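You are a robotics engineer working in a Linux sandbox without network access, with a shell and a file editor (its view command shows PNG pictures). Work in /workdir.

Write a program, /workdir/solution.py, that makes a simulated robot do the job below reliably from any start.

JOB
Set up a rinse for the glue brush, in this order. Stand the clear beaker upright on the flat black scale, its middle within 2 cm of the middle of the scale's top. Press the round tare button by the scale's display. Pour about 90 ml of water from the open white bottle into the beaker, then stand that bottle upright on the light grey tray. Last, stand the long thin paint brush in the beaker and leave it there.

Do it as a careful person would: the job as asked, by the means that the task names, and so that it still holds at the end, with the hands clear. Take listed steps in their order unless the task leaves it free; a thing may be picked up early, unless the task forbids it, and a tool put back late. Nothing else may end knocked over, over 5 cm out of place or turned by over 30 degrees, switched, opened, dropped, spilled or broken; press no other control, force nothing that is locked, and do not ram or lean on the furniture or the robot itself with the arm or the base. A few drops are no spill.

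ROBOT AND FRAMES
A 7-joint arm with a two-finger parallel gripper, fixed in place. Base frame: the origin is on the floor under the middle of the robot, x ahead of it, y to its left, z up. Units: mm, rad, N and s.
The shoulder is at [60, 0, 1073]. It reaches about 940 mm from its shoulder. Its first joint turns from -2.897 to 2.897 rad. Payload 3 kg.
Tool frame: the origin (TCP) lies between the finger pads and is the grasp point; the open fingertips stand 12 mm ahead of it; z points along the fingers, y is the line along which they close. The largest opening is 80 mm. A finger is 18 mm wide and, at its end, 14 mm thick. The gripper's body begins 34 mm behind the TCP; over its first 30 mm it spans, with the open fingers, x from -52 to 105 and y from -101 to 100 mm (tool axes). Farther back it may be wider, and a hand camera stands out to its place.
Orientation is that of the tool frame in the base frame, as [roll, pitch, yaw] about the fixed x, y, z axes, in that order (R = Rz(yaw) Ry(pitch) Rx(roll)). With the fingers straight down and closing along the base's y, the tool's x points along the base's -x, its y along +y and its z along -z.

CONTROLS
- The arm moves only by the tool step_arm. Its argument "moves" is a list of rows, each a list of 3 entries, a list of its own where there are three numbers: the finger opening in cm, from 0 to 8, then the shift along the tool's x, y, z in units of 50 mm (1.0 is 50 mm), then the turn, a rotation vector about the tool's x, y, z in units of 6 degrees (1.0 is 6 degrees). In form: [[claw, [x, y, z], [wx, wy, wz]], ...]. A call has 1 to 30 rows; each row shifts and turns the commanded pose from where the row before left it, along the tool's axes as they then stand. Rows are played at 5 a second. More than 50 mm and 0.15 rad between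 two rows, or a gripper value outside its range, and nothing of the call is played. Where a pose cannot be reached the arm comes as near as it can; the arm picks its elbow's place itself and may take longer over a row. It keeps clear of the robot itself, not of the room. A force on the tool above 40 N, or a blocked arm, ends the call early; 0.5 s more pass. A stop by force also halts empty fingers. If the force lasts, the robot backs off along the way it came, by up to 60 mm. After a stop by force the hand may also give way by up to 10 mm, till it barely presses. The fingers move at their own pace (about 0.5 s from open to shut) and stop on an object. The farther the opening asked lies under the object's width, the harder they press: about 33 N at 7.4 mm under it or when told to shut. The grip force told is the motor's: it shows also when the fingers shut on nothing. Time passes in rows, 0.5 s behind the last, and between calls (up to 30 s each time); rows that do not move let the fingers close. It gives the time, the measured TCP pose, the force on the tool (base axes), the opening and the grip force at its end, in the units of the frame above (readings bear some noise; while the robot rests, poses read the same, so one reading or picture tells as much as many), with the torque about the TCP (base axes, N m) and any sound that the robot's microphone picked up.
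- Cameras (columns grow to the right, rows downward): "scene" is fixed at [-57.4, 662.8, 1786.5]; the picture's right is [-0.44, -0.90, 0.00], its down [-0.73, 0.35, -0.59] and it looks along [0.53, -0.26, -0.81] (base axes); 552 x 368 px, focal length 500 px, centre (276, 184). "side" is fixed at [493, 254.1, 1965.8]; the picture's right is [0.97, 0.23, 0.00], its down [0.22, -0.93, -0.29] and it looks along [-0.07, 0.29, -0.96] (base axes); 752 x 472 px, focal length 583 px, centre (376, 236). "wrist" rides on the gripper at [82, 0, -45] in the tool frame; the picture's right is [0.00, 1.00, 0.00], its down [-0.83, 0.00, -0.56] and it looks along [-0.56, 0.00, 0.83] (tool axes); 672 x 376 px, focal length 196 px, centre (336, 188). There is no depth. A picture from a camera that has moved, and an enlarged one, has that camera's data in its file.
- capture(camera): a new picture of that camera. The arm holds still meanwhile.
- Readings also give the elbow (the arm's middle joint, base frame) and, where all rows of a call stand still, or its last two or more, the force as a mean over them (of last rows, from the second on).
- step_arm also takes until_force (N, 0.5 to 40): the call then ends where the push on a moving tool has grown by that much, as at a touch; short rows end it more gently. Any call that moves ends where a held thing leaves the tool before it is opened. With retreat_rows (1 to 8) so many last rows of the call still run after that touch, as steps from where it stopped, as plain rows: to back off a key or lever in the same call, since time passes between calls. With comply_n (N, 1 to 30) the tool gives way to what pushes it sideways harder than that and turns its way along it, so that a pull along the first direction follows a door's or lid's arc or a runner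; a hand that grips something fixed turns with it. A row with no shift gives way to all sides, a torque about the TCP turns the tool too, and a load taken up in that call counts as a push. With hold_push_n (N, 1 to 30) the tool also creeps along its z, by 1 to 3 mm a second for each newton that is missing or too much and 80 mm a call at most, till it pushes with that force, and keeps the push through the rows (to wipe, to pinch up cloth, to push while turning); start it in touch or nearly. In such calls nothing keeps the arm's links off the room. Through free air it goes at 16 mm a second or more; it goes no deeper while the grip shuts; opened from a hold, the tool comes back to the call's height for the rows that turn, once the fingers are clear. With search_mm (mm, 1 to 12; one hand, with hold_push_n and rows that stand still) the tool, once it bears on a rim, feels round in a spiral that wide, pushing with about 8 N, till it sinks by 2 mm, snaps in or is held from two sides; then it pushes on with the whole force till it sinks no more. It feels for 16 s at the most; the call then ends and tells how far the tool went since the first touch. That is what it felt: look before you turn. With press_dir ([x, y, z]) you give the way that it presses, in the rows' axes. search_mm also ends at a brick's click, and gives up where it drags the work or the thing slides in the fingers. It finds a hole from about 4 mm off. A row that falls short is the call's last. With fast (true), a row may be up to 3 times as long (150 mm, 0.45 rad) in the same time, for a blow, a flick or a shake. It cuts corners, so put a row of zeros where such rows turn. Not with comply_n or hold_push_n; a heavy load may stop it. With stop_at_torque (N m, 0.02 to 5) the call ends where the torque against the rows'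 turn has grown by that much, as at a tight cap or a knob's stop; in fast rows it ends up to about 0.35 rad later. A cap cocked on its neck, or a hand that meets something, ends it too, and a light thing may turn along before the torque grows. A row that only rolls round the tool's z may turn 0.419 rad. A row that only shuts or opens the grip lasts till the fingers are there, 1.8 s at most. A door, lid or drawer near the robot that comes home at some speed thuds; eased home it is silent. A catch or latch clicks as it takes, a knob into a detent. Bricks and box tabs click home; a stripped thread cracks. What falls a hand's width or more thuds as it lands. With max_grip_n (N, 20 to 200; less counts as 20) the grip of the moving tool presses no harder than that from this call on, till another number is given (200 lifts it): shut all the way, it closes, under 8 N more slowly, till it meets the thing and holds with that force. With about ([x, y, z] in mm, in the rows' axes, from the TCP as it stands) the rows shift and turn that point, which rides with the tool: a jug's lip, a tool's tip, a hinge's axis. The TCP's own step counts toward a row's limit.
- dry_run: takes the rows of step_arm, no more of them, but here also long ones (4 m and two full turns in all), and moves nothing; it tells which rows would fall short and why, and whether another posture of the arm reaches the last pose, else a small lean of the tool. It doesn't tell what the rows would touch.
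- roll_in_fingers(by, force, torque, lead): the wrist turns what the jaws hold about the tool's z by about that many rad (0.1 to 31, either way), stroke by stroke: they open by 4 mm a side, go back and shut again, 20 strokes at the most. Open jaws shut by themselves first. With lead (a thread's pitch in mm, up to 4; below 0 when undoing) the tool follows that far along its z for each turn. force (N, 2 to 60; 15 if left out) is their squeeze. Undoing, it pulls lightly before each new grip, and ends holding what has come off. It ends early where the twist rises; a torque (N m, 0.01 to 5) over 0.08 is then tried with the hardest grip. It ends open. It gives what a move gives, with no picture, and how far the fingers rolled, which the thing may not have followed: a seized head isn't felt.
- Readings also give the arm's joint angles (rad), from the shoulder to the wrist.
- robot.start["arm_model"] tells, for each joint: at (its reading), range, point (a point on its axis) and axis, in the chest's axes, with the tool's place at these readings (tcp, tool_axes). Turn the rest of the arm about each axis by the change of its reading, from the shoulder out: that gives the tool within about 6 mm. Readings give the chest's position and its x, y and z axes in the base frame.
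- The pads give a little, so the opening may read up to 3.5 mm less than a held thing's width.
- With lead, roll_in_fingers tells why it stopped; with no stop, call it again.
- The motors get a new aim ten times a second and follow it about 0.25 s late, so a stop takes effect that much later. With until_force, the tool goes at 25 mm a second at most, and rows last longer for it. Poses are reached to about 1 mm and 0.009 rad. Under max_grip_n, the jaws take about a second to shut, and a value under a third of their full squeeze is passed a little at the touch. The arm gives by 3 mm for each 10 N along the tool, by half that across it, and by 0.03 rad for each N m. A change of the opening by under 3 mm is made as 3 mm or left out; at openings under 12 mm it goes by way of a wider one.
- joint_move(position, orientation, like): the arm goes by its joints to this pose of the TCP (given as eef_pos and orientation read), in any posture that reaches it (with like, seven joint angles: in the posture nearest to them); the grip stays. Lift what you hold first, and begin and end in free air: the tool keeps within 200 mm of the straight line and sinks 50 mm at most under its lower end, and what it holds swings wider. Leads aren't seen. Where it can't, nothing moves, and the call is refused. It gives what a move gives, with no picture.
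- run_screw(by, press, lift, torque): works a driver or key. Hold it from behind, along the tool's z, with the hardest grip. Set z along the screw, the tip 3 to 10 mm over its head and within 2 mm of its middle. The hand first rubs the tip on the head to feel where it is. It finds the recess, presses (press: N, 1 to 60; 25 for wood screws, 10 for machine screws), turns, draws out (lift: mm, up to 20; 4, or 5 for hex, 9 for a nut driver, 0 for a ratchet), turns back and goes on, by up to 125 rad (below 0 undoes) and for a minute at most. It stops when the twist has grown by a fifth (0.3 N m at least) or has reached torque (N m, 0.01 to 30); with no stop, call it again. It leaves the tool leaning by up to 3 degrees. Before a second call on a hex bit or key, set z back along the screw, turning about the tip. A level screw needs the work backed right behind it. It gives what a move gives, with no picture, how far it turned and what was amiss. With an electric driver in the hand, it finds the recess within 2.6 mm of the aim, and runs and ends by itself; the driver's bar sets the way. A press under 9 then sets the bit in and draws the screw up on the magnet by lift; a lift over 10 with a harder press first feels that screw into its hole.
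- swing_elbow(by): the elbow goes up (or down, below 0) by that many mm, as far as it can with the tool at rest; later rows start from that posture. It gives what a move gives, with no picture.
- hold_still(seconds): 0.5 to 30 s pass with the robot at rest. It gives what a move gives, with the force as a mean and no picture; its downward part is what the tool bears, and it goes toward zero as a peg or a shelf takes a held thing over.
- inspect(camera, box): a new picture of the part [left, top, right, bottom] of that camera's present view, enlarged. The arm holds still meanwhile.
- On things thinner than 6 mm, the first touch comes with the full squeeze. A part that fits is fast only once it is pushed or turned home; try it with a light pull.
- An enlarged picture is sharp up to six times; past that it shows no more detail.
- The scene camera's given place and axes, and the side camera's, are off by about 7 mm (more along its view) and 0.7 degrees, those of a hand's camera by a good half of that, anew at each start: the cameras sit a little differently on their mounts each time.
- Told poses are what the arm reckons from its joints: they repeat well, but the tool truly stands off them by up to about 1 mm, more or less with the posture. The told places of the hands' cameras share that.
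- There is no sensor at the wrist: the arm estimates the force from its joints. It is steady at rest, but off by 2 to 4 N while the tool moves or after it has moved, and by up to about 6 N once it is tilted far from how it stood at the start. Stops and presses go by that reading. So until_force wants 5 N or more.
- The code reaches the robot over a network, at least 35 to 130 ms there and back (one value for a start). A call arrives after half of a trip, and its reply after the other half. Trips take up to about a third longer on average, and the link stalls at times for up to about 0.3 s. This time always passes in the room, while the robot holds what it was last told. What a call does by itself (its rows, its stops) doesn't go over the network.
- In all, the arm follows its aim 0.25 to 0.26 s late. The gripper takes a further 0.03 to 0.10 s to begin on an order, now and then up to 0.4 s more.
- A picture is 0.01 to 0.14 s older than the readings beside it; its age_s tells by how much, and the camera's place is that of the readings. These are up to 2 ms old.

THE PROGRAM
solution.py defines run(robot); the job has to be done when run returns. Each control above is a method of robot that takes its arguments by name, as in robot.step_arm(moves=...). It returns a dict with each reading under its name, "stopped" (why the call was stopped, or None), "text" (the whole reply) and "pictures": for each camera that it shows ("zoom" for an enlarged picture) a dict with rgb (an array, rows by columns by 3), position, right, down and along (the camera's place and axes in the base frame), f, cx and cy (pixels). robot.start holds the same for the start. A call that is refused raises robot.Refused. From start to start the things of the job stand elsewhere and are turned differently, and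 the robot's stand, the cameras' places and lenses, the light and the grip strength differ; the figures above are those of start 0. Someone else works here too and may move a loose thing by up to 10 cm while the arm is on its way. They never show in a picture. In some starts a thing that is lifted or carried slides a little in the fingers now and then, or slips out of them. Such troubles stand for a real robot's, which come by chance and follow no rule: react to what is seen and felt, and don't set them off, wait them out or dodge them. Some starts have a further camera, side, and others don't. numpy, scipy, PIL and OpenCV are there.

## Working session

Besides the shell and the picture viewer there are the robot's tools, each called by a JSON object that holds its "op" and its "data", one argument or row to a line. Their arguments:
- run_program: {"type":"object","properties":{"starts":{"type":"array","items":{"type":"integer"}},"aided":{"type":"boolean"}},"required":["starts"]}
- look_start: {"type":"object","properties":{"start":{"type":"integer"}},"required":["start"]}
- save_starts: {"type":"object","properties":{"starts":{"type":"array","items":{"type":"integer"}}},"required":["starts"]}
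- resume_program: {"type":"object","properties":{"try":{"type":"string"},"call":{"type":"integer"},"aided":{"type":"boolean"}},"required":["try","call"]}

Start 0 reads:
t: 0.0
eef_pos: [424.1, 82.7, 1223.5]
orientation: [3.142, 0.0, 3.142]
contact_force: [0.0, 0.0, 0.0]
moment: [0.0, 0.0, 0.0]
gripper_width: 80.0
grip_force: 0.1
joint angles: [0.105, -0.583, 0.087, 2.241, 0.049, 1.484, 0.175]
elbow: [-45.9, -4.2, 1382.0]
chest position: [0.0, -0.1, 1073.0]
chest axes: [[1.0, 0.0, 0.0], [0.0, 1.0, 0.0], [0.0, 0.0, 1.0]]
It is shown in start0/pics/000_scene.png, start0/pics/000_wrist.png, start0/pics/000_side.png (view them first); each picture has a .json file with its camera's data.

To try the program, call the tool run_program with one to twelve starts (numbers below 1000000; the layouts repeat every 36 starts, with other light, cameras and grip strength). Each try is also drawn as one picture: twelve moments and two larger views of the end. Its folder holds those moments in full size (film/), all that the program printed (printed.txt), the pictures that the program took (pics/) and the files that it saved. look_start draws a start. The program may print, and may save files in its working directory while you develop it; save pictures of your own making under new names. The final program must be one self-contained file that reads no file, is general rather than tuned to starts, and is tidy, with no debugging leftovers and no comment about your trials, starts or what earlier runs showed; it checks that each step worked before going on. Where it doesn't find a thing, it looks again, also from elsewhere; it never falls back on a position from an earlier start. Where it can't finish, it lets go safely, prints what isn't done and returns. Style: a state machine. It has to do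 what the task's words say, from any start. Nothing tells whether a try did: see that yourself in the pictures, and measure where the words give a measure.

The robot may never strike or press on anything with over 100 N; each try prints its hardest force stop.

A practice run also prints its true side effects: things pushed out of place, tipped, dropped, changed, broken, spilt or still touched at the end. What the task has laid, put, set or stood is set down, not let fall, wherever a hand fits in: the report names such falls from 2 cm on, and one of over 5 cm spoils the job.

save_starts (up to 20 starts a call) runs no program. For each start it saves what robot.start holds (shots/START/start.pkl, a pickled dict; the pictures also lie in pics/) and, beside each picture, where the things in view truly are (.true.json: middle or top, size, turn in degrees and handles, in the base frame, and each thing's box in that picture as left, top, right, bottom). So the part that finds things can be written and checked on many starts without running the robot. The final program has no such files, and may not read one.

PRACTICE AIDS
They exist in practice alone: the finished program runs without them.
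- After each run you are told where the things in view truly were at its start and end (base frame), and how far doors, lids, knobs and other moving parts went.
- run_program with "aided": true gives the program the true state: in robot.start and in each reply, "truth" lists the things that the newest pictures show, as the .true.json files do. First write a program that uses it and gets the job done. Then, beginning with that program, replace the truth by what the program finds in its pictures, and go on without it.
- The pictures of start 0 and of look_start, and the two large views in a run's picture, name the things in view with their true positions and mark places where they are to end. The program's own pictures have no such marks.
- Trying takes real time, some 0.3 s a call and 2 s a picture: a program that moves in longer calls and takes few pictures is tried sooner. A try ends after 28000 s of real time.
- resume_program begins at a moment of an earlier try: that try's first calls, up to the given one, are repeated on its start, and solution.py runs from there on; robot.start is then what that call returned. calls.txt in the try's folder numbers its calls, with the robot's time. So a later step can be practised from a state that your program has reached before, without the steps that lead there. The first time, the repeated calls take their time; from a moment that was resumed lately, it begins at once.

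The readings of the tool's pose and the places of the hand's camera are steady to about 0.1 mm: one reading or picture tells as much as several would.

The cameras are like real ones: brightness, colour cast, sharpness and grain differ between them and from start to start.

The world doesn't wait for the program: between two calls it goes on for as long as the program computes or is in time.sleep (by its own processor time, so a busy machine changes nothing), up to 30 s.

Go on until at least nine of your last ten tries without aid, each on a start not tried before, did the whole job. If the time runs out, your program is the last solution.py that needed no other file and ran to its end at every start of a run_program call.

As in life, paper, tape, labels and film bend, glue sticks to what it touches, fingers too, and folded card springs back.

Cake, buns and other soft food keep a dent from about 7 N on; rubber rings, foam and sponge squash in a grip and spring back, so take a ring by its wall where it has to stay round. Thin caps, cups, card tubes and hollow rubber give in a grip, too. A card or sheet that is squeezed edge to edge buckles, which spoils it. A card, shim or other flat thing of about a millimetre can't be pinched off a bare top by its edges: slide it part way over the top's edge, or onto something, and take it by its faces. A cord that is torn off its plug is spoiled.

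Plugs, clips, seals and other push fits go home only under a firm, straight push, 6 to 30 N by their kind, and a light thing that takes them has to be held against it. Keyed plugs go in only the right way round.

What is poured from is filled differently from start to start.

```bash
cd /workdir; ls -laR . | head -50; cat start0/pics/*.json; nproc; free -g; python3 -c "import numpy, scipy, cv2, PIL; print(numpy.__version__, scipy.__version__, cv2.__version__, PIL.__version__)"; python3 --version
```

```text
.:
total 16
drwxr-xr-x  4 agent agent 4096 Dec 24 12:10 .
drwxr-xr-x 22 root  root  4096 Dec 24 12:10 ..
drwxr-xr-x  2 agent agent 4096 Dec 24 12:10 pics
drwxr-xr-x  3 agent agent 4096 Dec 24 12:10 start0

./pics:
total 8
drwxr-xr-x 2 agent agent 4096 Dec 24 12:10 .
drwxr-xr-x 4 agent agent 4096 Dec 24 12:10 ..

./start0:
total 12
drwxr-xr-x 3 agent agent 4096 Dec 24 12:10 .
drwxr-xr-x 4 agent agent 4096 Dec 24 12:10 ..
drwxr-xr-x 2 agent agent 4096 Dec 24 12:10 pics

./start0/pics:
total 1228
drwxr-xr-x 2 agent agent   4096 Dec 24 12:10 .
drwxr-xr-x 3 agent agent   4096 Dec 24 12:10 ..
-rw-r--r-- 1 agent agent    194 Jan  1  1970 000_scene.json
-rw-r--r-- 1 agent agent 342721 Jan  1  1970 000_scene.png
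-rw-r--r-- 1 agent agent    194 Jan  1  1970 000_side.json
-rw-r--r-- 1 agent agent 545208 Jan  1  1970 000_side.png
-rw-r--r-- 1 agent agent    193 Jan  1  1970 000_wrist.json
-rw-r--r-- 1 agent agent 341229 Jan  1  1970 000_wrist.png
{"position": [-57.4, 662.8, 1786.5], "right": [-0.437, -0.8995, 0.0], "down": [-0.7259, 0.3527, -0.5905], "along": [0.5311, -0.258, -0.807], "f": 500.2, "cx": 276.0, "cy": 184.0, "age_s": 0.039}{"position": [493.0, 254.1, 1965.8], "right": [0.973, 0.2307, 0.0], "down": [0.2204, -0.9299, -0.2943], "along": [-0.0679, 0.2864, -0.9557], "f": 583.0, "cx": 376.0, "cy": 236.0, "age_s": 0.041}{"position": [342.0, 82.8, 1268.7], "right": [0.0002, 1.0, -0.0005], "down": [0.8262, 0.0001, 0.5633], "along": [0.5633, -0.0006, -0.8263], "f": 196.0, "cx": 336.0, "cy": 188.0, "age_s": 0.049}2
               total        used        free      shared  buff/cache   available
Mem:               3           0           3           0           0           3
Swap:              0           0           0
2.3.5 1.16.1 4.12.0 12.3.0
Python 3.13.15
```

View /workdir/start0/pics/000_scene.png

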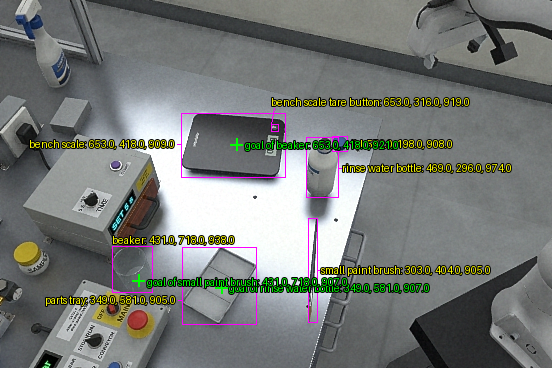

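View /workdir/start0/pics/000_wrist.png

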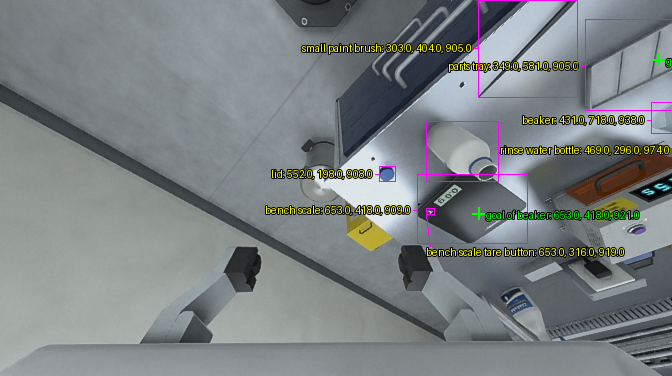

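View /workdir/start0/pics/000_side.png

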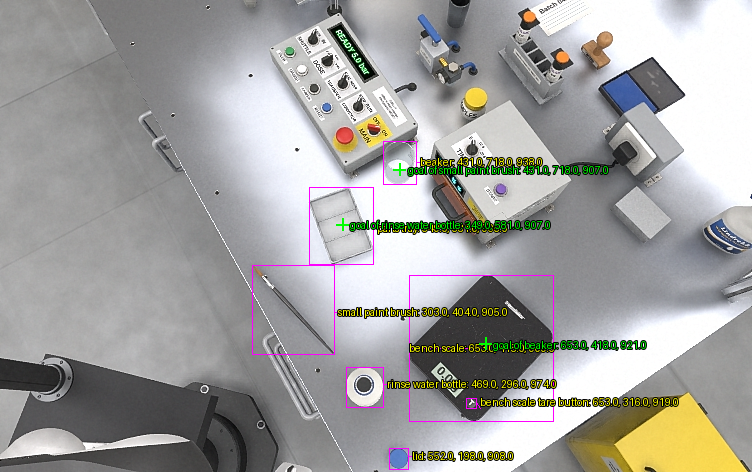

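{"op": "save_starts", "data": {
  "starts": [0,1,2,3,4,5,6,7,8,9,10,11,12,13,14,15,16,17,18,19]
}}

```text
shots/0: start.pkl, pics/000_scene.true.json, pics/000_wrist.true.json, pics/000_side.true.json
shots/1: start.pkl, pics/000_scene.true.json, pics/000_wrist.true.json, pics/000_side.true.json
shots/2: start.pkl, pics/000_scene.true.json, pics/000_wrist.true.json, pics/000_side.true.json
shots/3: start.pkl, pics/000_scene.true.json, pics/000_wrist.true.json, pics/000_side.true.json
shots/4: start.pkl, pics/000_scene.true.json, pics/000_wrist.true.json, pics/000_side.true.json
shots/5: start.pkl, pics/000_scene.true.json, pics/000_wrist.true.json, pics/000_side.true.json
shots/6: start.pkl, pics/000_scene.true.json, pics/000_wrist.true.json, pics/000_side.true.json
shots/7: start.pkl, pics/000_scene.true.json, pics/000_wrist.true.json, pics/000_side.true.json
shots/8: start.pkl, pics/000_scene.true.json, pics/000_wrist.true.json, pics/000_side.true.json
shots/9: start.pkl, pics/000_scene.true.json, pics/000_wrist.true.json, pics/000_side.true.json
shots/10: start.pkl, pics/000_scene.true.json, pics/000_wrist.true.json, pics/000_side.true.json
shots/11: start.pkl, pics/000_scene.true.json, pics/000_wrist.true.json, pics/000_side.true.json
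shots/12: start.pkl, pics/000_scene.true.json, pics/000_wrist.true.json, pics/000_side.true.json
shots/13: start.pkl, pics/000_scene.true.json, pics/000_wrist.true.json, pics/000_side.true.json
shots/14: start.pkl, pics/000_scene.true.json, pics/000_wrist.true.json, pics/000_side.true.json
shots/15: start.pkl, pics/000_scene.true.json, pics/000_wrist.true.json, pics/000_side.true.json
shots/16: start.pkl, pics/000_scene.true.json, pics/000_wrist.true.json, pics/000_side.true.json
shots/17: start.pkl, pics/000_scene.true.json, pics/000_wrist.true.json, pics/000_side.true.json
shots/18: start.pkl, pics/000_scene.true.json, pics/000_wrist.true.json, pics/000_side.true.json
shots/19: start.pkl, pics/000_scene.true.json, pics/000_wrist.true.json, pics/000_side.true.json
```

```bash
cd /workdir; ls -R shots/0 shots/1; cat shots/0/pics/000_scene.true.json; echo; python3 -c "
import pickle
d=pickle.load(open('shots/0/start.pkl','rb'))
for k,v in d.items():
    if k=='pictures':
        for c,p in v.items(): print(c,{a:(b if a!='rgb' else b.shape) for a,b in p.items()})
    else: print(k,repr(v))
"
```

```text
shots/0:
pics
start.pkl

shots/0/pics:
000_scene.json
000_scene.png
000_scene.true.json
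000_side.json
000_side.png
000_side.true.json
000_wrist.json
000_wrist.png
000_wrist.true.json

shots/1:
pics
start.pkl

shots/1/pics:
000_scene.json
000_scene.png
000_scene.true.json
000_side.json
000_side.png
000_side.true.json
000_wrist.json
000_wrist.png
000_wrist.true.json
{"time_s": 0.0, "things": [{"name": "beaker", "centre": [431.0, 718.0, 938.0], "size": [60.0, 58.0, 75.0], "yaw": 135.0, "tilt": 0, "foot_top_z": [900.0, 975.0], "box": [112, 246, 152, 292]}, {"name": "bench scale", "centre": [653.0, 418.0, 909.0], "size": [170.0, 220.0, 18.0], "yaw": -32.0, "tilt": 0, "foot_top_z": [900.0, 918.0], "box": [181, 113, 285, 177]}, {"name": "bench scale tare button", "centre": [653.0, 316.0, 919.0], "handles": [[653.0, 316.0, 921.0]], "moves": "slides", "axis": [0.0, 0.0, -1.0], "now": -0.0, "shut_open": [0.0, 2.0], "box": [271, 124, 278, 131]}, {"name": "rinse water bottle", "centre": [469.0, 296.0, 974.0], "size": [60.0, 60.0, 148.0], "yaw": 128.0, "tilt": 0, "foot_top_z": [900.0, 1048.0], "box": [306, 137, 338, 197]}, {"name": "parts tray", "centre": [349.0, 581.0, 905.0], "size": [135.0, 85.0, 11.0], "yaw": 124.0, "tilt": 0, "foot_top_z": [900.0, 911.0], "box": [182, 247, 256, 324]}, {"name": "small paint brush", "centre": [303.0, 404.0, 905.0], "size": [225.0, 9.0, 10.0], "yaw": 147.0, "tilt": 0, "foot_top_z": [900.0, 910.0], "box": [308, 218, 317, 322]}, {"name": "lid", "centre": [552.0, 198.0, 908.0], "size": [32.0, 32.0, 16.0], "yaw": -45.0, "tilt": 0, "foot_top_z": [900.0, 916.0], "box": [332, 136, 347, 151]}]}
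stopped None
text 't: 0.0\neef_pos: [424.1, 82.7, 1223.5]\norientation: [3.142, 0.0, 3.142]\ncontact_force: [0.0, 0.0, 0.0]\nmoment: [0.0, 0.0, 0.0]\ngripper_width: 80.0\ngrip_force: 0.1\njoint angles: [0.105, -0.583, 0.087, 2.241, 0.049, 1.484, 0.175]\nelbow: [-45.9, -4.2, 1382.0]\nchest position: [0.0, -0.1, 1073.0]\nchest axes: [[1.0, 0.0, 0.0], [0.0, 1.0, 0.0], [0.0, 0.0, 1.0]]'
t 0.0
eef_pos [424.1, 82.7, 1223.5]
orientation [3.142, 0.0, 3.142]
contact_force [0.0, 0.0, 0.0]
moment [0.0, 0.0, 0.0]
gripper_width 80.0
grip_force 0.1
joint angles [0.105, -0.583, 0.087, 2.241, 0.049, 1.484, 0.175]
elbow [-45.9, -4.2, 1382.0]
chest position [0.0, -0.1, 1073.0]
chest axes [[1.0, 0.0, 0.0], [0.0, 1.0, 0.0], [0.0, 0.0, 1.0]]
scene {'position': array([ -57.4,  662.8, 1786.5]), 'right': array([-0.437 , -0.8995,  0.    ]), 'down': array([-0.7259,  0.3527, -0.5905]), 'along': array([ 0.5311, -0.258 , -0.807 ]), 'f': 500.2, 'cx': 276.0, 'cy': 184.0, 'age_s': 0.039, 'rgb': (368, 552, 3)}
wrist {'position': array([ 342. ,   82.8, 1268.7]), 'right': array([ 2.e-04,  1.e+00, -5.e-04]), 'down': array([8.262e-01, 1.000e-04, 5.633e-01]), 'along': array([ 5.633e-01, -6.000e-04, -8.263e-01]), 'f': 196.0, 'cx': 336.0, 'cy': 188.0, 'age_s': 0.049, 'rgb': (376, 672, 3)}
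side {'position': array([ 493. ,  254.1, 1965.8]), 'right': array([0.973 , 0.2307, 0.    ]), 'down': array([ 0.2204, -0.9299, -0.2943]), 'along': array([-0.0679,  0.2864, -0.9557]), 'f': 583.0, 'cx': 376.0, 'cy': 236.0, 'age_s': 0.041, 'rgb': (472, 752, 3)}
arm_model {'at': [0.10437, -0.58381, 0.08779, 2.24048, 0.04852, 1.48283, 0.17366], 'range': [[-2.86234, 2.86234], [-1.72788, 1.72788], [-2.86234, 2.86234], [0.10472, 3.03687], [-2.86234, 2.86234], [-0.57596, 3.12414], [-3.64774, 2.07694]], 'point': [[60.0, 0.0, 0.0], [60.0, 0.0, 0.0], [-113.2, -18.2, 263.7], [-45.8, -3.8, 309.0], [337.4, 67.4, 357.4], [337.4, 67.4, 357.4], [424.1, 82.6, 250.5]], 'axis': [[0.0, 0.0, 1.0], [-0.1043, 0.9946, 0.0], [-0.5482, -0.0575, 0.8344], [-0.1766, 0.9831, -0.0483], [0.9812, 0.1719, -0.0875], [-0.1726, 0.985, 0.0], [0.0003, 0.0001, -1.0]], 'slides': [False, False, False, False, False, False, False], 'tcp': [424.2, 82.6, 150.5], 'tool_axes': [[-1.0, 0.0002, -0.0003], [0.0002, 1.0, 0.0001], [0.0003, 0.0001, -1.0]]}
```

{"op": "save_starts", "data": {
  "starts": [20,21,22,23,24,25,26,27,28,29,30,31,32,33,34,35]
}}

```text
shots/20: start.pkl, pics/000_scene.true.json, pics/000_wrist.true.json, pics/000_side.true.json
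shots/21: start.pkl, pics/000_scene.true.json, pics/000_wrist.true.json, pics/000_side.true.json
shots/22: start.pkl, pics/000_scene.true.json, pics/000_wrist.true.json, pics/000_side.true.json
shots/23: start.pkl, pics/000_scene.true.json, pics/000_wrist.true.json, pics/000_side.true.json
shots/24: start.pkl, pics/000_scene.true.json, pics/000_wrist.true.json, pics/000_side.true.json
shots/25: start.pkl, pics/000_scene.true.json, pics/000_wrist.true.json, pics/000_side.true.json
shots/26: start.pkl, pics/000_scene.true.json, pics/000_wrist.true.json, pics/000_side.true.json
shots/27: start.pkl, pics/000_scene.true.json, pics/000_wrist.true.json, pics/000_side.true.json
shots/28: start.pkl, pics/000_scene.true.json, pics/000_wrist.true.json, pics/000_side.true.json
shots/29: start.pkl, pics/000_scene.true.json, pics/000_wrist.true.json, pics/000_side.true.json
shots/30: start.pkl, pics/000_scene.true.json, pics/000_wrist.true.json, pics/000_side.true.json
shots/31: start.pkl, pics/000_scene.true.json, pics/000_wrist.true.json, pics/000_side.true.json
shots/32: start.pkl, pics/000_scene.true.json, pics/000_wrist.true.json, pics/000_side.true.json
shots/33: start.pkl, pics/000_scene.true.json, pics/000_wrist.true.json, pics/000_side.true.json
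shots/34: start.pkl, pics/000_scene.true.json, pics/000_wrist.true.json, pics/000_side.true.json
shots/35: start.pkl, pics/000_scene.true.json, pics/000_wrist.true.json, pics/000_side.true.json
```

```bash
cd /workdir; cat > tt.py <<'E'
import pickle,json,glob,sys
import numpy as np
def truth(s):
    T={}
    for f in sorted(glob.glob(f'shots/{s}/pics/*.true.json')):
        cam=f.split('_')[-1].split('.')[0]
        for t in json.load(open(f))['things']:
            T.setdefault(t['name'],dict(t,cams=[]))['cams'].append(cam)
    return T
def start(s): return pickle.load(open(f'shots/{s}/start.pkl','rb'))
if __name__=='__main__':
  for s in range(36):
    d=start(s);T=truth(s)
    print(s,d['eef_pos'],d['orientation'],d['chest position'],{c:(p['rgb'].shape[:2],p['f'],p['position'].round().tolist()) for c,p in d['pictures'].items()})
    for n,t in T.items(): print('    ',n,t['centre'],t.get('size'),t.get('yaw'),t.get('tilt'),t.get('foot_top_z'),t['cams'])
E
python3 tt.py | head -130
```

```text
0 [424.1, 82.7, 1223.5] [3.142, 0.0, 3.142] [0.0, -0.1, 1073.0] {'scene': ((368, 552), 500.2, [-57.0, 663.0, 1786.0]), 'wrist': ((376, 672), 196.0, [342.0, 83.0, 1269.0]), 'side': ((472, 752), 583.0, [493.0, 254.0, 1966.0])}
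     beaker [431.0, 718.0, 938.0] [60.0, 58.0, 75.0] 135.0 0 [900.0, 975.0] ['scene', 'side', 'wrist']
     bench scale [653.0, 418.0, 909.0] [170.0, 220.0, 18.0] -32.0 0 [900.0, 918.0] ['scene', 'side', 'wrist']
     bench scale tare button [653.0, 316.0, 919.0] None None None None ['scene', 'side', 'wrist']
     rinse water bottle [469.0, 296.0, 974.0] [60.0, 60.0, 148.0] 128.0 0 [900.0, 1048.0] ['scene', 'side', 'wrist']
     parts tray [349.0, 581.0, 905.0] [135.0, 85.0, 11.0] 124.0 0 [900.0, 911.0] ['scene', 'side', 'wrist']
     small paint brush [303.0, 404.0, 905.0] [225.0, 9.0, 10.0] 147.0 0 [900.0, 910.0] ['scene', 'side', 'wrist']
     lid [552.0, 198.0, 908.0] [32.0, 32.0, 16.0] -45.0 0 [900.0, 916.0] ['scene', 'side', 'wrist']
1 [371.2, 96.1, 1306.8] [3.141, 0.0, -3.141] [-0.0, 0.0, 1072.9] {'scene': ((368, 552), 416.0, [93.0, 1244.0, 1650.0]), 'wrist': ((376, 672), 196.0, [285.0, 96.0, 1358.0]), 'side': ((472, 752), 401.0, [565.0, 358.0, 2078.0])}
     beaker [437.0, 286.0, 938.0] [60.0, 58.0, 75.0] 18.0 0 [900.0, 975.0] ['scene', 'side', 'wrist']
     bench scale [667.0, 343.0, 909.0] [170.0, 220.0, 18.0] -12.0 0 [900.0, 918.0] ['scene', 'side', 'wrist']
     bench scale tare button [703.0, 248.0, 919.0] None None None None ['scene', 'side', 'wrist']
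     rinse water bottle [499.0, 199.0, 974.0] [60.0, 60.0, 148.0] 9.0 0 [900.0, 1048.0] ['scene', 'side', 'wrist']
     parts tray [335.0, 530.0, 905.0] [135.0, 85.0, 11.0] 96.0 0 [900.0, 911.0] ['scene', 'side', 'wrist']
     small paint brush [58.0, 614.0, 905.0] [225.0, 9.0, 10.0] 150.0 0 [900.0, 910.0] ['scene', 'side', 'wrist']
     lid [552.0, 127.0, 908.0] [32.0, 32.0, 16.0] -45.0 0 [900.0, 916.0] ['scene', 'side', 'wrist']
2 [393.5, 134.4, 1267.3] [-3.142, 0.0, 3.141] [-0.0, 0.1, 1073.1] {'scene': ((368, 552), 470.9, [-330.0, 620.0, 1730.0]), 'wrist': ((376, 672), 196.0, [307.0, 134.0, 1319.0]), 'side': ((472, 752), 475.0, [563.0, 348.0, 2037.0])}
     beaker [456.0, 465.0, 938.0] [60.0, 58.0, 75.0] -37.0 0 [900.0, 975.0] ['scene', 'side', 'wrist']
     bench scale [663.0, 409.0, 909.0] [170.0, 220.0, 18.0] -63.0 0 [900.0, 918.0] ['scene', 'side', 'wrist']
     bench scale tare button [612.0, 321.0, 919.0] None None None None ['scene', 'side', 'wrist']
     rinse water bottle [396.0, 219.0, 974.0] [60.0, 60.0, 148.0] 86.0 0 [900.0, 1048.0] ['scene', 'side', 'wrist']
     parts tray [241.0, 642.0, 905.0] [135.0, 85.0, 11.0] 133.0 0 [900.0, 911.0] ['scene', 'side', 'wrist']
     small paint brush [202.0, 438.0, 905.0] [225.0, 9.0, 10.0] -52.0 0 [900.0, 910.0] ['scene', 'side', 'wrist']
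     lid [552.0, 127.0, 908.0] [32.0, 32.0, 16.0] -45.0 0 [900.0, 916.0] ['scene', 'side', 'wrist']
3 [109.5, 400.6, 1295.9] [3.142, 0.0, 3.141] [0.2, -0.0, 1073.0] {'scene': ((368, 552), 322.2, [1088.0, 356.0, 1747.0]), 'wrist': ((376, 672), 196.0, [23.0, 401.0, 1348.0]), 'side': ((472, 752), 648.4, [458.0, 282.0, 2059.0])}
     beaker [432.0, 622.0, 938.0] [60.0, 58.0, 75.0] 54.0 0 [900.0, 975.0] ['scene', 'side', 'wrist']
     bench scale [663.0, 419.0, 909.0] [170.0, 220.0, 18.0] 3.0 0 [900.0, 918.0] ['scene', 'side', 'wrist']
     bench scale tare button [723.0, 336.0, 919.0] None None None None ['scene', 'side', 'wrist']
     rinse water bottle [346.0, 419.0, 974.0] [60.0, 60.0, 148.0] -162.0 0 [900.0, 1048.0] ['scene', 'side', 'wrist']
     parts tray [250.0, 537.0, 905.0] [135.0, 85.0, 11.0] -62.0 0 [900.0, 911.0] ['scene', 'side', 'wrist']
     small paint brush [40.0, 585.0, 905.0] [225.0, 9.0, 10.0] 154.0 0 [900.0, 910.0] ['scene', 'side', 'wrist']
4 [536.5, -47.3, 1243.5] [-3.142, 0.0, -3.14] [-0.2, -0.1, 1072.9] {'scene': ((368, 552), 349.1, [1020.0, 453.0, 1856.0]), 'wrist': ((376, 672), 196.0, [450.0, -48.0, 1295.0]), 'side': ((472, 752), 643.8, [235.0, 174.0, 2083.0])}
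     beaker [582.0, 453.0, 938.0] [60.0, 58.0, 75.0] -14.0 0 [900.0, 975.0] ['scene', 'side', 'wrist']
     bench scale [702.0, 291.0, 909.0] [170.0, 220.0, 18.0] -62.0 0 [900.0, 918.0] ['scene', 'side', 'wrist']
     bench scale tare button [653.0, 201.0, 919.0] None None None None ['scene', 'side', 'wrist']
     rinse water bottle [433.0, 252.0, 974.0] [60.0, 60.0, 148.0] -142.0 0 [900.0, 1048.0] ['scene', 'side', 'wrist']
     parts tray [185.0, 484.0, 905.0] [135.0, 85.0, 11.0] 95.0 0 [900.0, 911.0] ['scene', 'side', 'wrist']
     small paint brush [71.0, 644.0, 905.0] [225.0, 9.0, 10.0] 0.0 0 [900.0, 910.0] ['scene', 'side', 'wrist']
     lid [552.0, 127.0, 908.0] [32.0, 32.0, 16.0] -45.0 0 [900.0, 916.0] ['scene', 'side', 'wrist']
5 [127.5, 518.4, 1269.9] [-3.14, 0.0, 3.142] [0.1, -0.0, 1073.1] {'scene': ((368, 552), 505.5, [596.0, -258.0, 1686.0]), 'wrist': ((376, 672), 196.0, [42.0, 518.0, 1322.0]), 'side': ((472, 752), 491.2, [295.0, 286.0, 2017.0])}
     beaker [542.0, 547.0, 938.0] [60.0, 58.0, 75.0] 106.0 0 [900.0, 975.0] ['scene', 'side', 'wrist']
     bench scale [596.0, 364.0, 909.0] [170.0, 220.0, 18.0] -59.0 0 [900.0, 918.0] ['scene', 'side', 'wrist']
     bench scale tare button [551.0, 272.0, 919.0] None None None None ['scene', 'side', 'wrist']
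     rinse water bottle [270.0, 387.0, 974.0] [60.0, 60.0, 148.0] -106.0 0 [900.0, 1048.0] ['scene', 'side', 'wrist']
     parts tray [317.0, 568.0, 905.0] [135.0, 85.0, 11.0] 33.0 0 [900.0, 911.0] ['scene', 'side', 'wrist']
     small paint brush [119.0, 611.0, 905.0] [225.0, 9.0, 10.0] 59.0 0 [900.0, 910.0] ['scene', 'side', 'wrist']
     red emergency stop button [285.0, 702.0, 965.0] None None None None ['scene', 'side', 'wrist']
     blue reset button [232.0, 762.0, 950.0] None None None None ['scene', 'side', 'wrist']
     black camera button [197.0, 798.0, 950.0] None None None None ['scene', 'side', 'wrist']
     main switch [334.0, 737.0, 954.0] None None None None ['scene', 'side', 'wrist']
     conveyor switch [291.0, 779.0, 954.0] None None None None ['scene', 'side', 'wrist']
6 [172.2, 493.8, 1295.1] [-3.142, 0.0, -3.142] [0.0, 0.0, 1073.1] {'scene': ((368, 552), 483.3, [709.0, -285.0, 1703.0]), 'wrist': ((376, 672), 196.0, [86.0, 494.0, 1347.0]), 'side': ((472, 752), 418.6, [536.0, 331.0, 2074.0])}
     beaker [380.0, 409.0, 938.0] [60.0, 58.0, 75.0] 151.0 0 [900.0, 975.0] ['scene', 'side', 'wrist']
     bench scale [711.0, 363.0, 909.0] [170.0, 220.0, 18.0] 0.0 0 [900.0, 918.0] ['scene', 'side', 'wrist']
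     bench scale tare button [766.0, 277.0, 919.0] None None None None ['scene', 'side', 'wrist']
     rinse water bottle [435.0, 325.0, 974.0] [60.0, 60.0, 148.0] 140.0 0 [900.0, 1048.0] ['scene', 'side', 'wrist']
     parts tray [177.0, 684.0, 905.0] [135.0, 85.0, 11.0] 136.0 0 [900.0, 911.0] ['scene', 'side', 'wrist']
     small paint brush [189.0, 472.0, 905.0] [225.0, 9.0, 10.0] -45.0 0 [900.0, 910.0] ['scene', 'side', 'wrist']
     red emergency stop button [356.0, 702.0, 965.0] None None None None ['scene', 'side', 'wrist']
7 [279.4, 348.5, 1259.3] [-3.141, 0.0, -3.142] [0.0, -0.0, 1073.1] {'scene': ((368, 552), 505.5, [71.0, 994.0, 1711.0]), 'wrist': ((376, 672), 196.0, [193.0, 349.0, 1311.0]), 'side': ((472, 752), 648.4, [359.0, 406.0, 2045.0])}
     beaker [320.0, 506.0, 938.0] [60.0, 58.0, 75.0] 140.0 0 [900.0, 975.0] ['scene', 'side', 'wrist']
     bench scale [675.0, 340.0, 909.0] [170.0, 220.0, 18.0] -5.0 0 [900.0, 918.0] ['scene', 'side', 'wrist']
     bench scale tare button [722.0, 250.0, 919.0] None None None None ['scene', 'side', 'wrist']
     rinse water bottle [374.0, 292.0, 974.0] [60.0, 60.0, 148.0] -123.0 0 [900.0, 1048.0] ['scene', 'side', 'wrist']
     parts tray [228.0, 443.0, 905.0] [135.0, 85.0, 11.0] 152.0 0 [900.0, 911.0] ['scene', 'side', 'wrist']
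     small paint brush [129.0, 522.0, 905.0] [225.0, 9.0, 10.0] -125.0 0 [900.0, 910.0] ['scene', 'side', 'wrist']
     red emergency stop button [250.0, 667.0, 965.0] None None None None ['scene', 'side', 'wrist']
     purple start button [552.0, 608.0, 1015.0] None None None None ['scene', 'side', 'wrist']
8 [311.0, 397.6, 1221.9] [-3.142, 0.0, 3.142] [-0.1, 0.0, 1073.0] {'scene': ((368, 552), 347.2, [1061.0, 338.0, 1793.0]), 'wrist': ((376, 672), 196.0, [225.0, 398.0, 1274.0]), 'side': ((472, 752), 441.2, [63.0, 452.0, 2064.0])}
     beaker [542.0, 450.0, 938.0] [60.0, 58.0, 75.0] 170.0 0 [900.0, 975.0] ['scene', 'side', 'wrist']
     bench scale [717.0, 308.0, 909.0] [170.0, 220.0, 18.0] -44.0 0 [900.0, 918.0] ['scene', 'side', 'wrist']
     bench scale tare button [697.0, 208.0, 919.0] None None None None ['scene', 'side', 'wrist']
     rinse water bottle [233.0, 434.0, 974.0] [60.0, 60.0, 148.0] 37.0 0 [900.0, 1048.0] ['scene', 'side', 'wrist']
     parts tray [333.0, 494.0, 905.0] [135.0, 85.0, 11.0] 158.0 0 [900.0, 911.0] ['scene', 'side', 'wrist']
     small paint brush [52.0, 581.0, 905.0] [225.0, 9.0, 10.0] -75.0 0 [900.0, 910.0] ['scene', 'side', 'wrist']
     red emergency stop button [285.0, 631.0, 965.0] None None None None ['scene', 'side', 'wrist']
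     cure time dial [523.0, 636.0, 1019.0] None None None None ['scene', 'side', 'wrist']
     main switch [334.0, 666.0, 954.0] None None None None ['scene', 'side', 'wrist']
     purple start button [587.0, 573.0, 1015.0] None None None None ['scene', 'side', 'wrist']
     blue reset button [232.0, 692.0, 950.0] None None None None ['scene', 'side', 'wrist']
     conveyor switch [291.0, 709.0, 954.0] None None None None ['scene', 'side', 'wrist']
     curing drawer [548.0, 598.0, 927.0] None None None None ['scene', 'side', 'wrist']
     black camera button [197.0, 727.0, 950.0] None None None None ['scene', 'side', 'wrist']
     transfer switch [249.0, 751.0, 954.0] None None None None ['scene', 'side', 'wrist']
9 [464.8, 48.0, 1285.9] [3.141, -0.002, -3.142] [-0.2, 0.1, 1073.0] {'scene': ((368, 552), 464.9, [218.0, 1240.0, 1662.0]), 'wrist': ((376, 672), 196.0, [379.0, 48.0, 1338.0]), 'side': ((472, 752), 630.8, [424.0, 396.0, 2085.0])}
     beaker [483.0, 402.0, 938.0] [60.0, 58.0, 75.0] -112.0 0 [900.0, 975.0] ['scene', 'side', 'wrist']
     bench scale [722.0, 402.0, 909.0] [170.0, 220.0, 18.0] -53.0 0 [900.0, 918.0] ['scene', 'side', 'wrist']
     bench scale tare button [686.0, 307.0, 919.0] None None None None ['scene', 'side', 'wrist']
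     rinse water bottle [489.0, 207.0, 974.0] [60.0, 60.0, 148.0] -146.0 0 [900.0, 1048.0] ['scene', 'side', 'wrist']
     parts tray [341.0, 522.0, 905.0] [135.0, 85.0, 11.0] -155.0 0 [900.0, 911.0] ['scene', 'side', 'wrist']
     small paint brush [110.0, 601.0, 905.0] [225.0, 9.0, 10.0] 180.0 0 [900.0, 910.0] ['scene', 'side', 'wrist']
     lid [552.0, 127.0, 908.0] [32.0, 32.0, 16.0] -45.0 0 [900.0, 916.0] ['scene', 'side', 'wrist']
10 [396.0, 13.8, 1213.3] [3.14, 0.0, -3.141] [-0.0, 0.2, 1072.9] {'scene': ((368, 552), 371.3, [1168.0, 2.0, 1594.0]), 'wrist': ((376, 672), 196.0, [309.0, 14.0, 1265.0]), 'side': ((472, 752), 492.4, [562.0, 361.0, 2084.0])}
     beaker [541.0, 408.0, 938.0] [60.0, 58.0, 75.0] 100.0 0 [900.0, 975.0] ['scene', 'side', 'wrist']
     bench scale [692.0, 245.0, 909.0] [170.0, 220.0, 18.0] 1.0 0 [900.0, 918.0] ['scene', 'side', 'wrist']
     bench scale tare button [749.0, 160.0, 919.0] None None None None ['scene', 'side', 'wrist']
     rinse water bottle [407.0, 298.0, 974.0] [60.0, 60.0, 148.0] 179.0 0 [900.0, 1048.0] ['scene', 'side', 'wrist']
     parts tray [305.0, 409.0, 905.0] [135.0, 85.0, 11.0] 30.0 0 [900.0, 911.0] ['scene', 'side', 'wrist']
     small paint brush [117.0, 565.0, 905.0] [225.0, 9.0, 10.0] -41.0 0 [900.0, 910.0] ['scene', 'side', 'wrist']
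     lid [587.0, 92.0, 908.0] [32.0, 32.0, 16.0] -45.0 0 [900.0, 916.0] ['scene', 'side', 'wrist']
11 [554.9, 7.5, 1286.6] [3.142, 0.0, -3.14] [0.1, -0.0, 1073.0] {'scene': ((368, 552), 354.5, [-530.0, 679.0, 1596.0]), 'wrist': ((376, 672), 196.0, [468.0, 8.0, 1339.0]), 'side': ((472, 752), 648.4, [461.0, 109.0, 2071.0])}
     beaker [459.0, 395.0, 938.0] [60.0, 58.0, 75.0] -138.0 0 [900.0, 975.0] ['scene', 'side', 'wrist']
     bench scale [713.0, 295.0, 909.0] [170.0, 220.0, 18.0] -43.0 0 [900.0, 918.0] ['scene', 'side', 'wrist']
     bench scale tare button [694.0, 195.0, 919.0] None None None None ['scene', 'side', 'wrist']
     rinse water bottle [497.0, 209.0, 974.0] [60.0, 60.0, 148.0] -145.0 0 [900.0, 1048.0] ['scene', 'side', 'wrist']
     parts tray [162.0, 451.0, 905.0] [135.0, 85.0, 11.0] 45.0 0 [900.0, 911.0] ['scene', 'side', 'wrist']
     small paint brush [-2.0, 571.0, 905.0] [225.0, 9.0, 10.0] 101.0 0 [900.0, 910.0] ['scene', 'side', 'wrist']
     lid [516.0, 92.0, 908.0] [32.0, 32.0, 16.0] -45.0 0 [900.0, 916.0] ['scene', 'side', 'wrist']
12 [284.3, 438.6, 1309.5] [-3.142, -0.003, 3.141] [-0.2, 0.0, 1072.9] {'scene': ((368, 552), 345.3, [1038.0, 181.0, 1780.0]), 'wrist': ((376, 672), 196.0, [198.0, 439.0, 1361.0]), 'side': ((472, 752), 648.4, [499.0, 436.0, 2009.0])}
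     beaker [470.0, 553.0, 938.0] [60.0, 58.0, 75.0] -53.0 0 [900.0, 975.0] ['scene', 'side', 'wrist']
     bench scale [708.0, 359.0, 909.0] [170.0, 220.0, 18.0] -24.0 0 [900.0, 918.0] ['scene', 'side', 'wrist']
     bench scale tare button [723.0, 258.0, 919.0] None None None None ['scene', 'side', 'wrist']
     rinse water bottle [441.0, 327.0, 974.0] [60.0, 60.0, 148.0] 89.0 0 [900.0, 1048.0] ['scene', 'side', 'wrist']
     parts tray [401.0, 479.0, 905.0] [135.0, 85.0, 11.0] 142.0 0 [900.0, 911.0] ['scene', 'side', 'wrist']
     small paint brush [279.0, 455.0, 905.0] [225.0, 9.0, 10.0] -48.0 0 [900.0, 910.0] ['scene', 'side', 'wrist']
     red emergency stop button [391.0, 667.0, 965.0] None None None None ['scene', 'side', 'wrist']
13 [86.1, 500.6, 1315.1] [3.141, 0.0, 3.142] [-0.0, -0.2, 1073.1] {'scene': ((368, 552), 297.7, [1135.0, 319.0, 1812.0]), 'wrist': ((376, 672), 196.0, [-1.0, 500.0, 1367.0]), 'side': ((472, 752), 564.7, [407.0, 627.0, 2053.0])}
     beaker [567.0, 567.0, 938.0] [60.0, 58.0, 75.0] 40.0 0 [900.0, 975.0] ['scene', 'side', 'wrist']
     bench scale [749.0, 264.0, 909.0] [170.0, 220.0, 18.0] -2.0 0 [900.0, 918.0] ['scene', 'side', 'wrist']
     bench scale tare button [800.0, 176.0, 919.0] None None None None ['scene', 'side', 'wrist']
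     rinse water bottle [384.0, 486.0, 974.0] [60.0, 60.0, 148.0] -27.0 0 [900.0, 1048.0] ['scene', 'side', 'wrist']
     parts tray [307.0, 593.0, 905.0] [135.0, 85.0, 11.0] 95.0 0 [900.0, 911.0] ['scene', 'side', 'wrist']
     small paint brush [126.0, 629.0, 905.0] [225.0, 9.0, 10.0] -145.0 0 [900.0, 910.0] ['scene', 'side', 'wrist']
14 [10.5, 436.8, 1229.7] [3.14, -0.002, -3.14] [-0.1, 0.1, 1073.1] {'scene': ((368, 552), 342.8, [1116.0, 97.0, 1672.0]), 'wrist': ((376, 672), 196.0, [-76.0, 437.0, 1282.0]), 'side': ((472, 752), 633.4, [324.0, 356.0, 2084.0])}
     beaker [411.0, 678.0, 938.0] [60.0, 58.0, 75.0] -44.0 0 [900.0, 975.0] ['scene', 'side', 'wrist']
     bench scale [714.0, 382.0, 909.0] [170.0, 220.0, 18.0] -19.0 0 [900.0, 918.0] ['scene', 'side', 'wrist']
     bench scale tare button [739.0, 283.0, 919.0] None None None None ['scene', 'side', 'wrist']
     rinse water bottle [446.0, 306.0, 974.0] [60.0, 60.0, 148.0] 86.0 0 [900.0, 1048.0] ['scene', 'side', 'wrist']
     parts tray [292.0, 499.0, 905.0] [135.0, 85.0, 11.0] -66.0 0 [900.0, 911.0] ['scene', 'side', 'wrist']
     small paint brush [92.0, 561.0, 905.0] [225.0, 9.0, 10.0] 139.0 0 [900.0, 910.0] ['scene', 'side', 'wrist']Traceback (most recent call last):
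  File "/workdir/tt.py", line 15, in <module>
    for n,t in T.items(): print('    ',n,t['centre'],t.get('size'),t.get('yaw'),t.get('tilt'),t.get('foot_top_z'),t['cams'])
                          ~~~~~^^^^^^^^^^^^^^^^^^^^^^^^^^^^^^^^^^^^^^^^^^^^^^^^^^^^^^^^^^^^^^^^^^^^^^^^^^^^^^^^^^^^^^^^^^^^^
BrokenPipeError: [Errno 32] Broken pipe
```

```bash
cd /workdir; python3 - <<'E'
from tt import *
N=['beaker','bench scale','rinse water bottle','parts tray','small paint brush']
for s in range(36):
    d=start(s);T=truth(s)
    print(s,' '.join(f"{n.split()[-1]}({T[n]['centre'][0]:.0f},{T[n]['centre'][1]:.0f},{T[n]['yaw']:.0f})" for n in N), set(tuple(T[n]['size'])+tuple(T[n]['foot_top_z']) for n in N)==set(tuple(truth(0)[n]['size'])+tuple(truth(0)[n]['foot_top_z']) for n in N), list(d['pictures']), [n for n in N if 'scene' not in T[n]['cams']], d['pictures']['wrist']['f'])
E
python3 - <<'E'
from PIL import Image
import sys
for k in range(3):
    W=Image.new('RGB',(552*3,368*4))
    for i in range(12):
        W.paste(Image.open(f'/workdir/shots/{k*12+i}/pics/000_scene.png'),(552*(i%3),368*(i//3)))
    W.save(f'/tmp/scene{k}.png')
E
```

```text
0 beaker(431,718,135) scale(653,418,-32) bottle(469,296,128) tray(349,581,124) brush(303,404,147) True ['scene', 'wrist', 'side'] [] 196.0
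1 beaker(437,286,18) scale(667,343,-12) bottle(499,199,9) tray(335,530,96) brush(58,614,150) True ['scene', 'wrist', 'side'] [] 196.0
2 beaker(456,465,-37) scale(663,409,-63) bottle(396,219,86) tray(241,642,133) brush(202,438,-52) True ['scene', 'wrist', 'side'] [] 196.0
3 beaker(432,622,54) scale(663,419,3) bottle(346,419,-162) tray(250,537,-62) brush(40,585,154) True ['scene', 'wrist', 'side'] [] 196.0
4 beaker(582,453,-14) scale(702,291,-62) bottle(433,252,-142) tray(185,484,95) brush(71,644,0) True ['scene', 'wrist', 'side'] [] 196.0
5 beaker(542,547,106) scale(596,364,-59) bottle(270,387,-106) tray(317,568,33) brush(119,611,59) True ['scene', 'wrist', 'side'] [] 196.0
6 beaker(380,409,151) scale(711,363,0) bottle(435,325,140) tray(177,684,136) brush(189,472,-45) True ['scene', 'wrist', 'side'] [] 196.0
7 beaker(320,506,140) scale(675,340,-5) bottle(374,292,-123) tray(228,443,152) brush(129,522,-125) True ['scene', 'wrist', 'side'] [] 196.0
8 beaker(542,450,170) scale(717,308,-44) bottle(233,434,37) tray(333,494,158) brush(52,581,-75) True ['scene', 'wrist', 'side'] [] 196.0
9 beaker(483,402,-112) scale(722,402,-53) bottle(489,207,-146) tray(341,522,-155) brush(110,601,180) True ['scene', 'wrist', 'side'] [] 196.0
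10 beaker(541,408,100) scale(692,245,1) bottle(407,298,179) tray(305,409,30) brush(117,565,-41) True ['scene', 'wrist', 'side'] [] 196.0
11 beaker(459,395,-138) scale(713,295,-43) bottle(497,209,-145) tray(162,451,45) brush(-2,571,101) True ['scene', 'wrist', 'side'] [] 196.0
12 beaker(470,553,-53) scale(708,359,-24) bottle(441,327,89) tray(401,479,142) brush(279,455,-48) True ['scene', 'wrist', 'side'] [] 196.0
13 beaker(567,567,40) scale(749,264,-2) bottle(384,486,-27) tray(307,593,95) brush(126,629,-145) True ['scene', 'wrist', 'side'] [] 196.0
14 beaker(411,678,-44) scale(714,382,-19) bottle(446,306,86) tray(292,499,-66) brush(92,561,139) True ['scene', 'wrist', 'side'] [] 196.0
15 beaker(424,261,80) scale(626,328,-19) bottle(484,151,-137) tray(271,428,-111) brush(153,571,64) True ['scene', 'wrist', 'side'] [] 196.0
16 beaker(441,468,1) scale(672,371,-4) bottle(350,343,13) tray(166,612,-61) brush(268,484,-165) True ['scene', 'wrist', 'side'] [] 196.0
17 beaker(550,526,-74) scale(665,383,-45) bottle(525,251,-123) tray(333,545,-45) brush(135,658,-118) True ['scene', 'wrist', 'side'] [] 196.0
18 beaker(414,538,35) scale(683,310,-53) bottle(389,163,17) tray(244,405,-73) brush(79,602,-124) True ['scene', 'wrist', 'side'] [] 196.0
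19 beaker(464,504,22) scale(662,317,-32) bottle(364,190,3) tray(215,537,83) brush(247,370,-160) True ['scene', 'wrist', 'side'] [] 196.0
20 beaker(541,432,-118) scale(718,348,-67) bottle(539,212,-162) tray(415,487,-105) brush(224,434,119) True ['scene', 'wrist', 'side'] [] 196.0
21 beaker(404,284,-28) scale(508,436,-55) bottle(284,369,-121) tray(209,547,-97) brush(124,477,-45) True ['scene', 'wrist', 'side'] [] 196.0
22 beaker(441,378,-41) scale(692,375,-24) bottle(454,238,-146) tray(339,591,-56) brush(102,683,147) True ['scene', 'wrist', 'side'] [] 196.0
23 beaker(440,581,-71) scale(764,255,-50) bottle(426,263,44) tray(237,658,15) brush(339,469,-42) True ['scene', 'wrist', 'side'] [] 196.0
24 beaker(414,406,112) scale(615,366,-61) bottle(321,474,54) tray(228,625,161) brush(13,663,127) True ['scene', 'wrist', 'side'] [] 196.0
25 beaker(426,-160,159) scale(705,-224,-51) bottle(469,153,89) tray(475,362,14) brush(370,200,-90) True ['scene', 'wrist', 'side'] [] 196.0
26 beaker(539,522,-135) scale(668,336,-50) bottle(445,277,36) tray(205,706,139) brush(334,476,174) True ['scene', 'wrist', 'side'] [] 196.0
27 beaker(356,365,-34) scale(705,418,-28) bottle(478,424,41) tray(332,544,-45) brush(173,524,169) True ['scene', 'wrist', 'side'] [] 196.0
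28 beaker(377,667,-1) scale(569,402,-46) bottle(482,225,12) tray(181,404,34) brush(87,605,64) True ['scene', 'wrist', 'side'] [] 196.0
29 beaker(384,322,-144) scale(650,333,4) bottle(445,218,-158) tray(228,564,-116) brush(283,433,-149) True ['scene', 'wrist', 'side'] [] 196.0
30 beaker(574,511,-11) scale(723,352,2) bottle(526,262,129) tray(133,611,-36) brush(156,439,-45) True ['scene', 'wrist', 'side'] [] 196.0
31 beaker(390,583,60) scale(640,371,-66) bottle(390,262,-139) tray(316,480,-15) brush(155,448,120) True ['scene', 'wrist', 'side'] [] 196.0
32 beaker(520,507,-138) scale(770,306,-57) bottle(521,134,-124) tray(236,593,24) brush(354,466,-134) True ['scene', 'wrist', 'side'] [] 196.0
33 beaker(478,652,-157) scale(610,387,-64) bottle(435,278,-11) tray(288,634,-26) brush(252,450,117) True ['scene', 'wrist', 'side'] [] 196.0
34 beaker(578,447,-30) scale(739,301,-68) bottle(242,366,173) tray(358,499,94) brush(198,609,7) True ['scene', 'wrist', 'side'] [] 196.0
35 beaker(414,560,-146) scale(677,244,-27) bottle(374,349,-80) tray(124,486,99) brush(240,514,133) True ['scene', 'wrist', 'side'] [] 196.0
```

View /tmp/scene0.png

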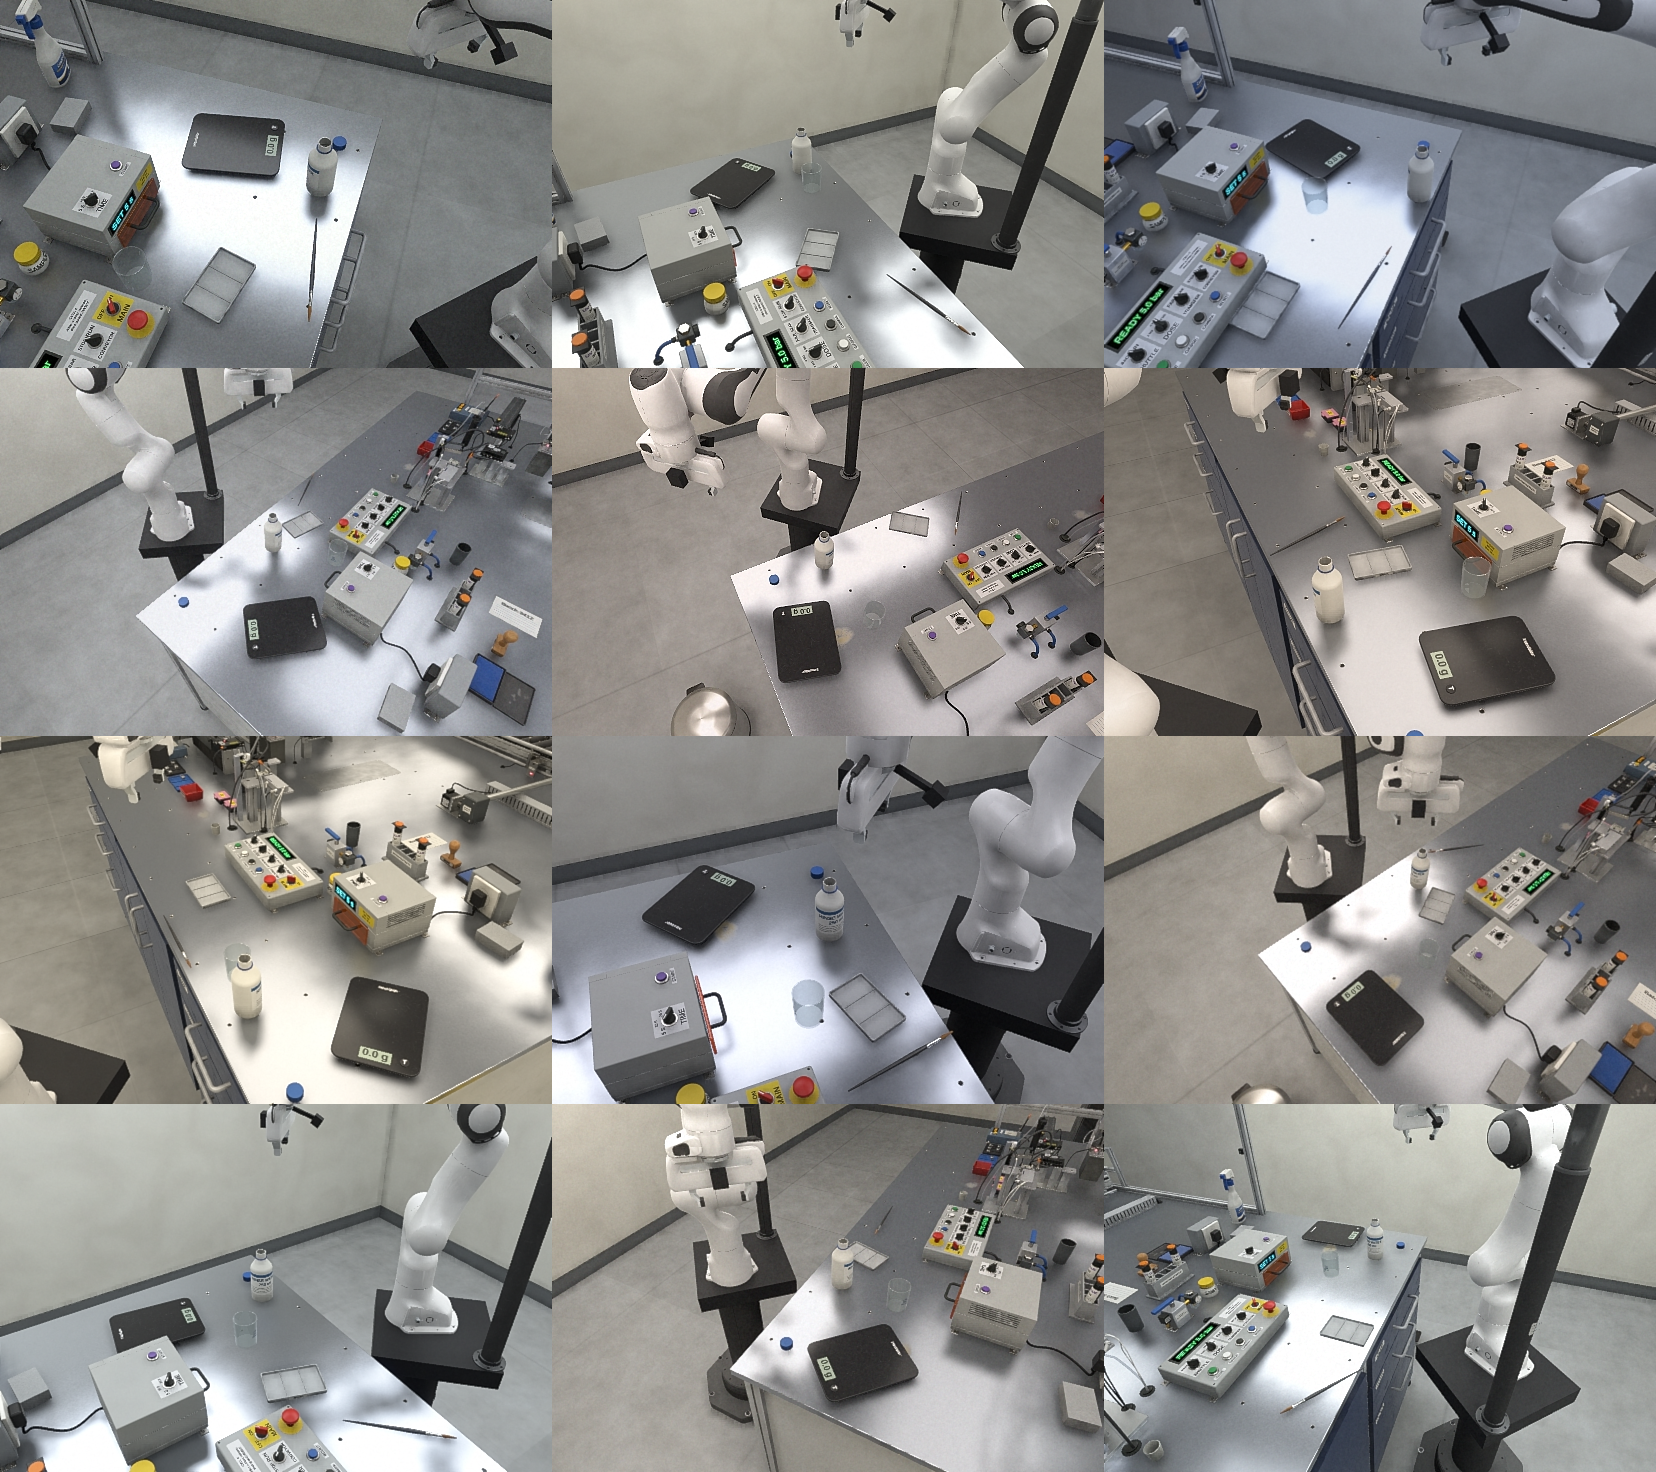

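```bash
cd /workdir; python3 - <<'E'
from PIL import Image
import sys
for k in range(4):
    W=Image.new('RGB',(602*3,378*3))
    for i in range(9):
        W.paste(Image.open(f'/workdir/shots/{k*9+i}/pics/000_side.png').resize((602,378),Image.LANCZOS),(602*(i%3),378*(i//3)))
    W.save(f'/tmp/side{k}.png')
E
```

```text
(no output)
```

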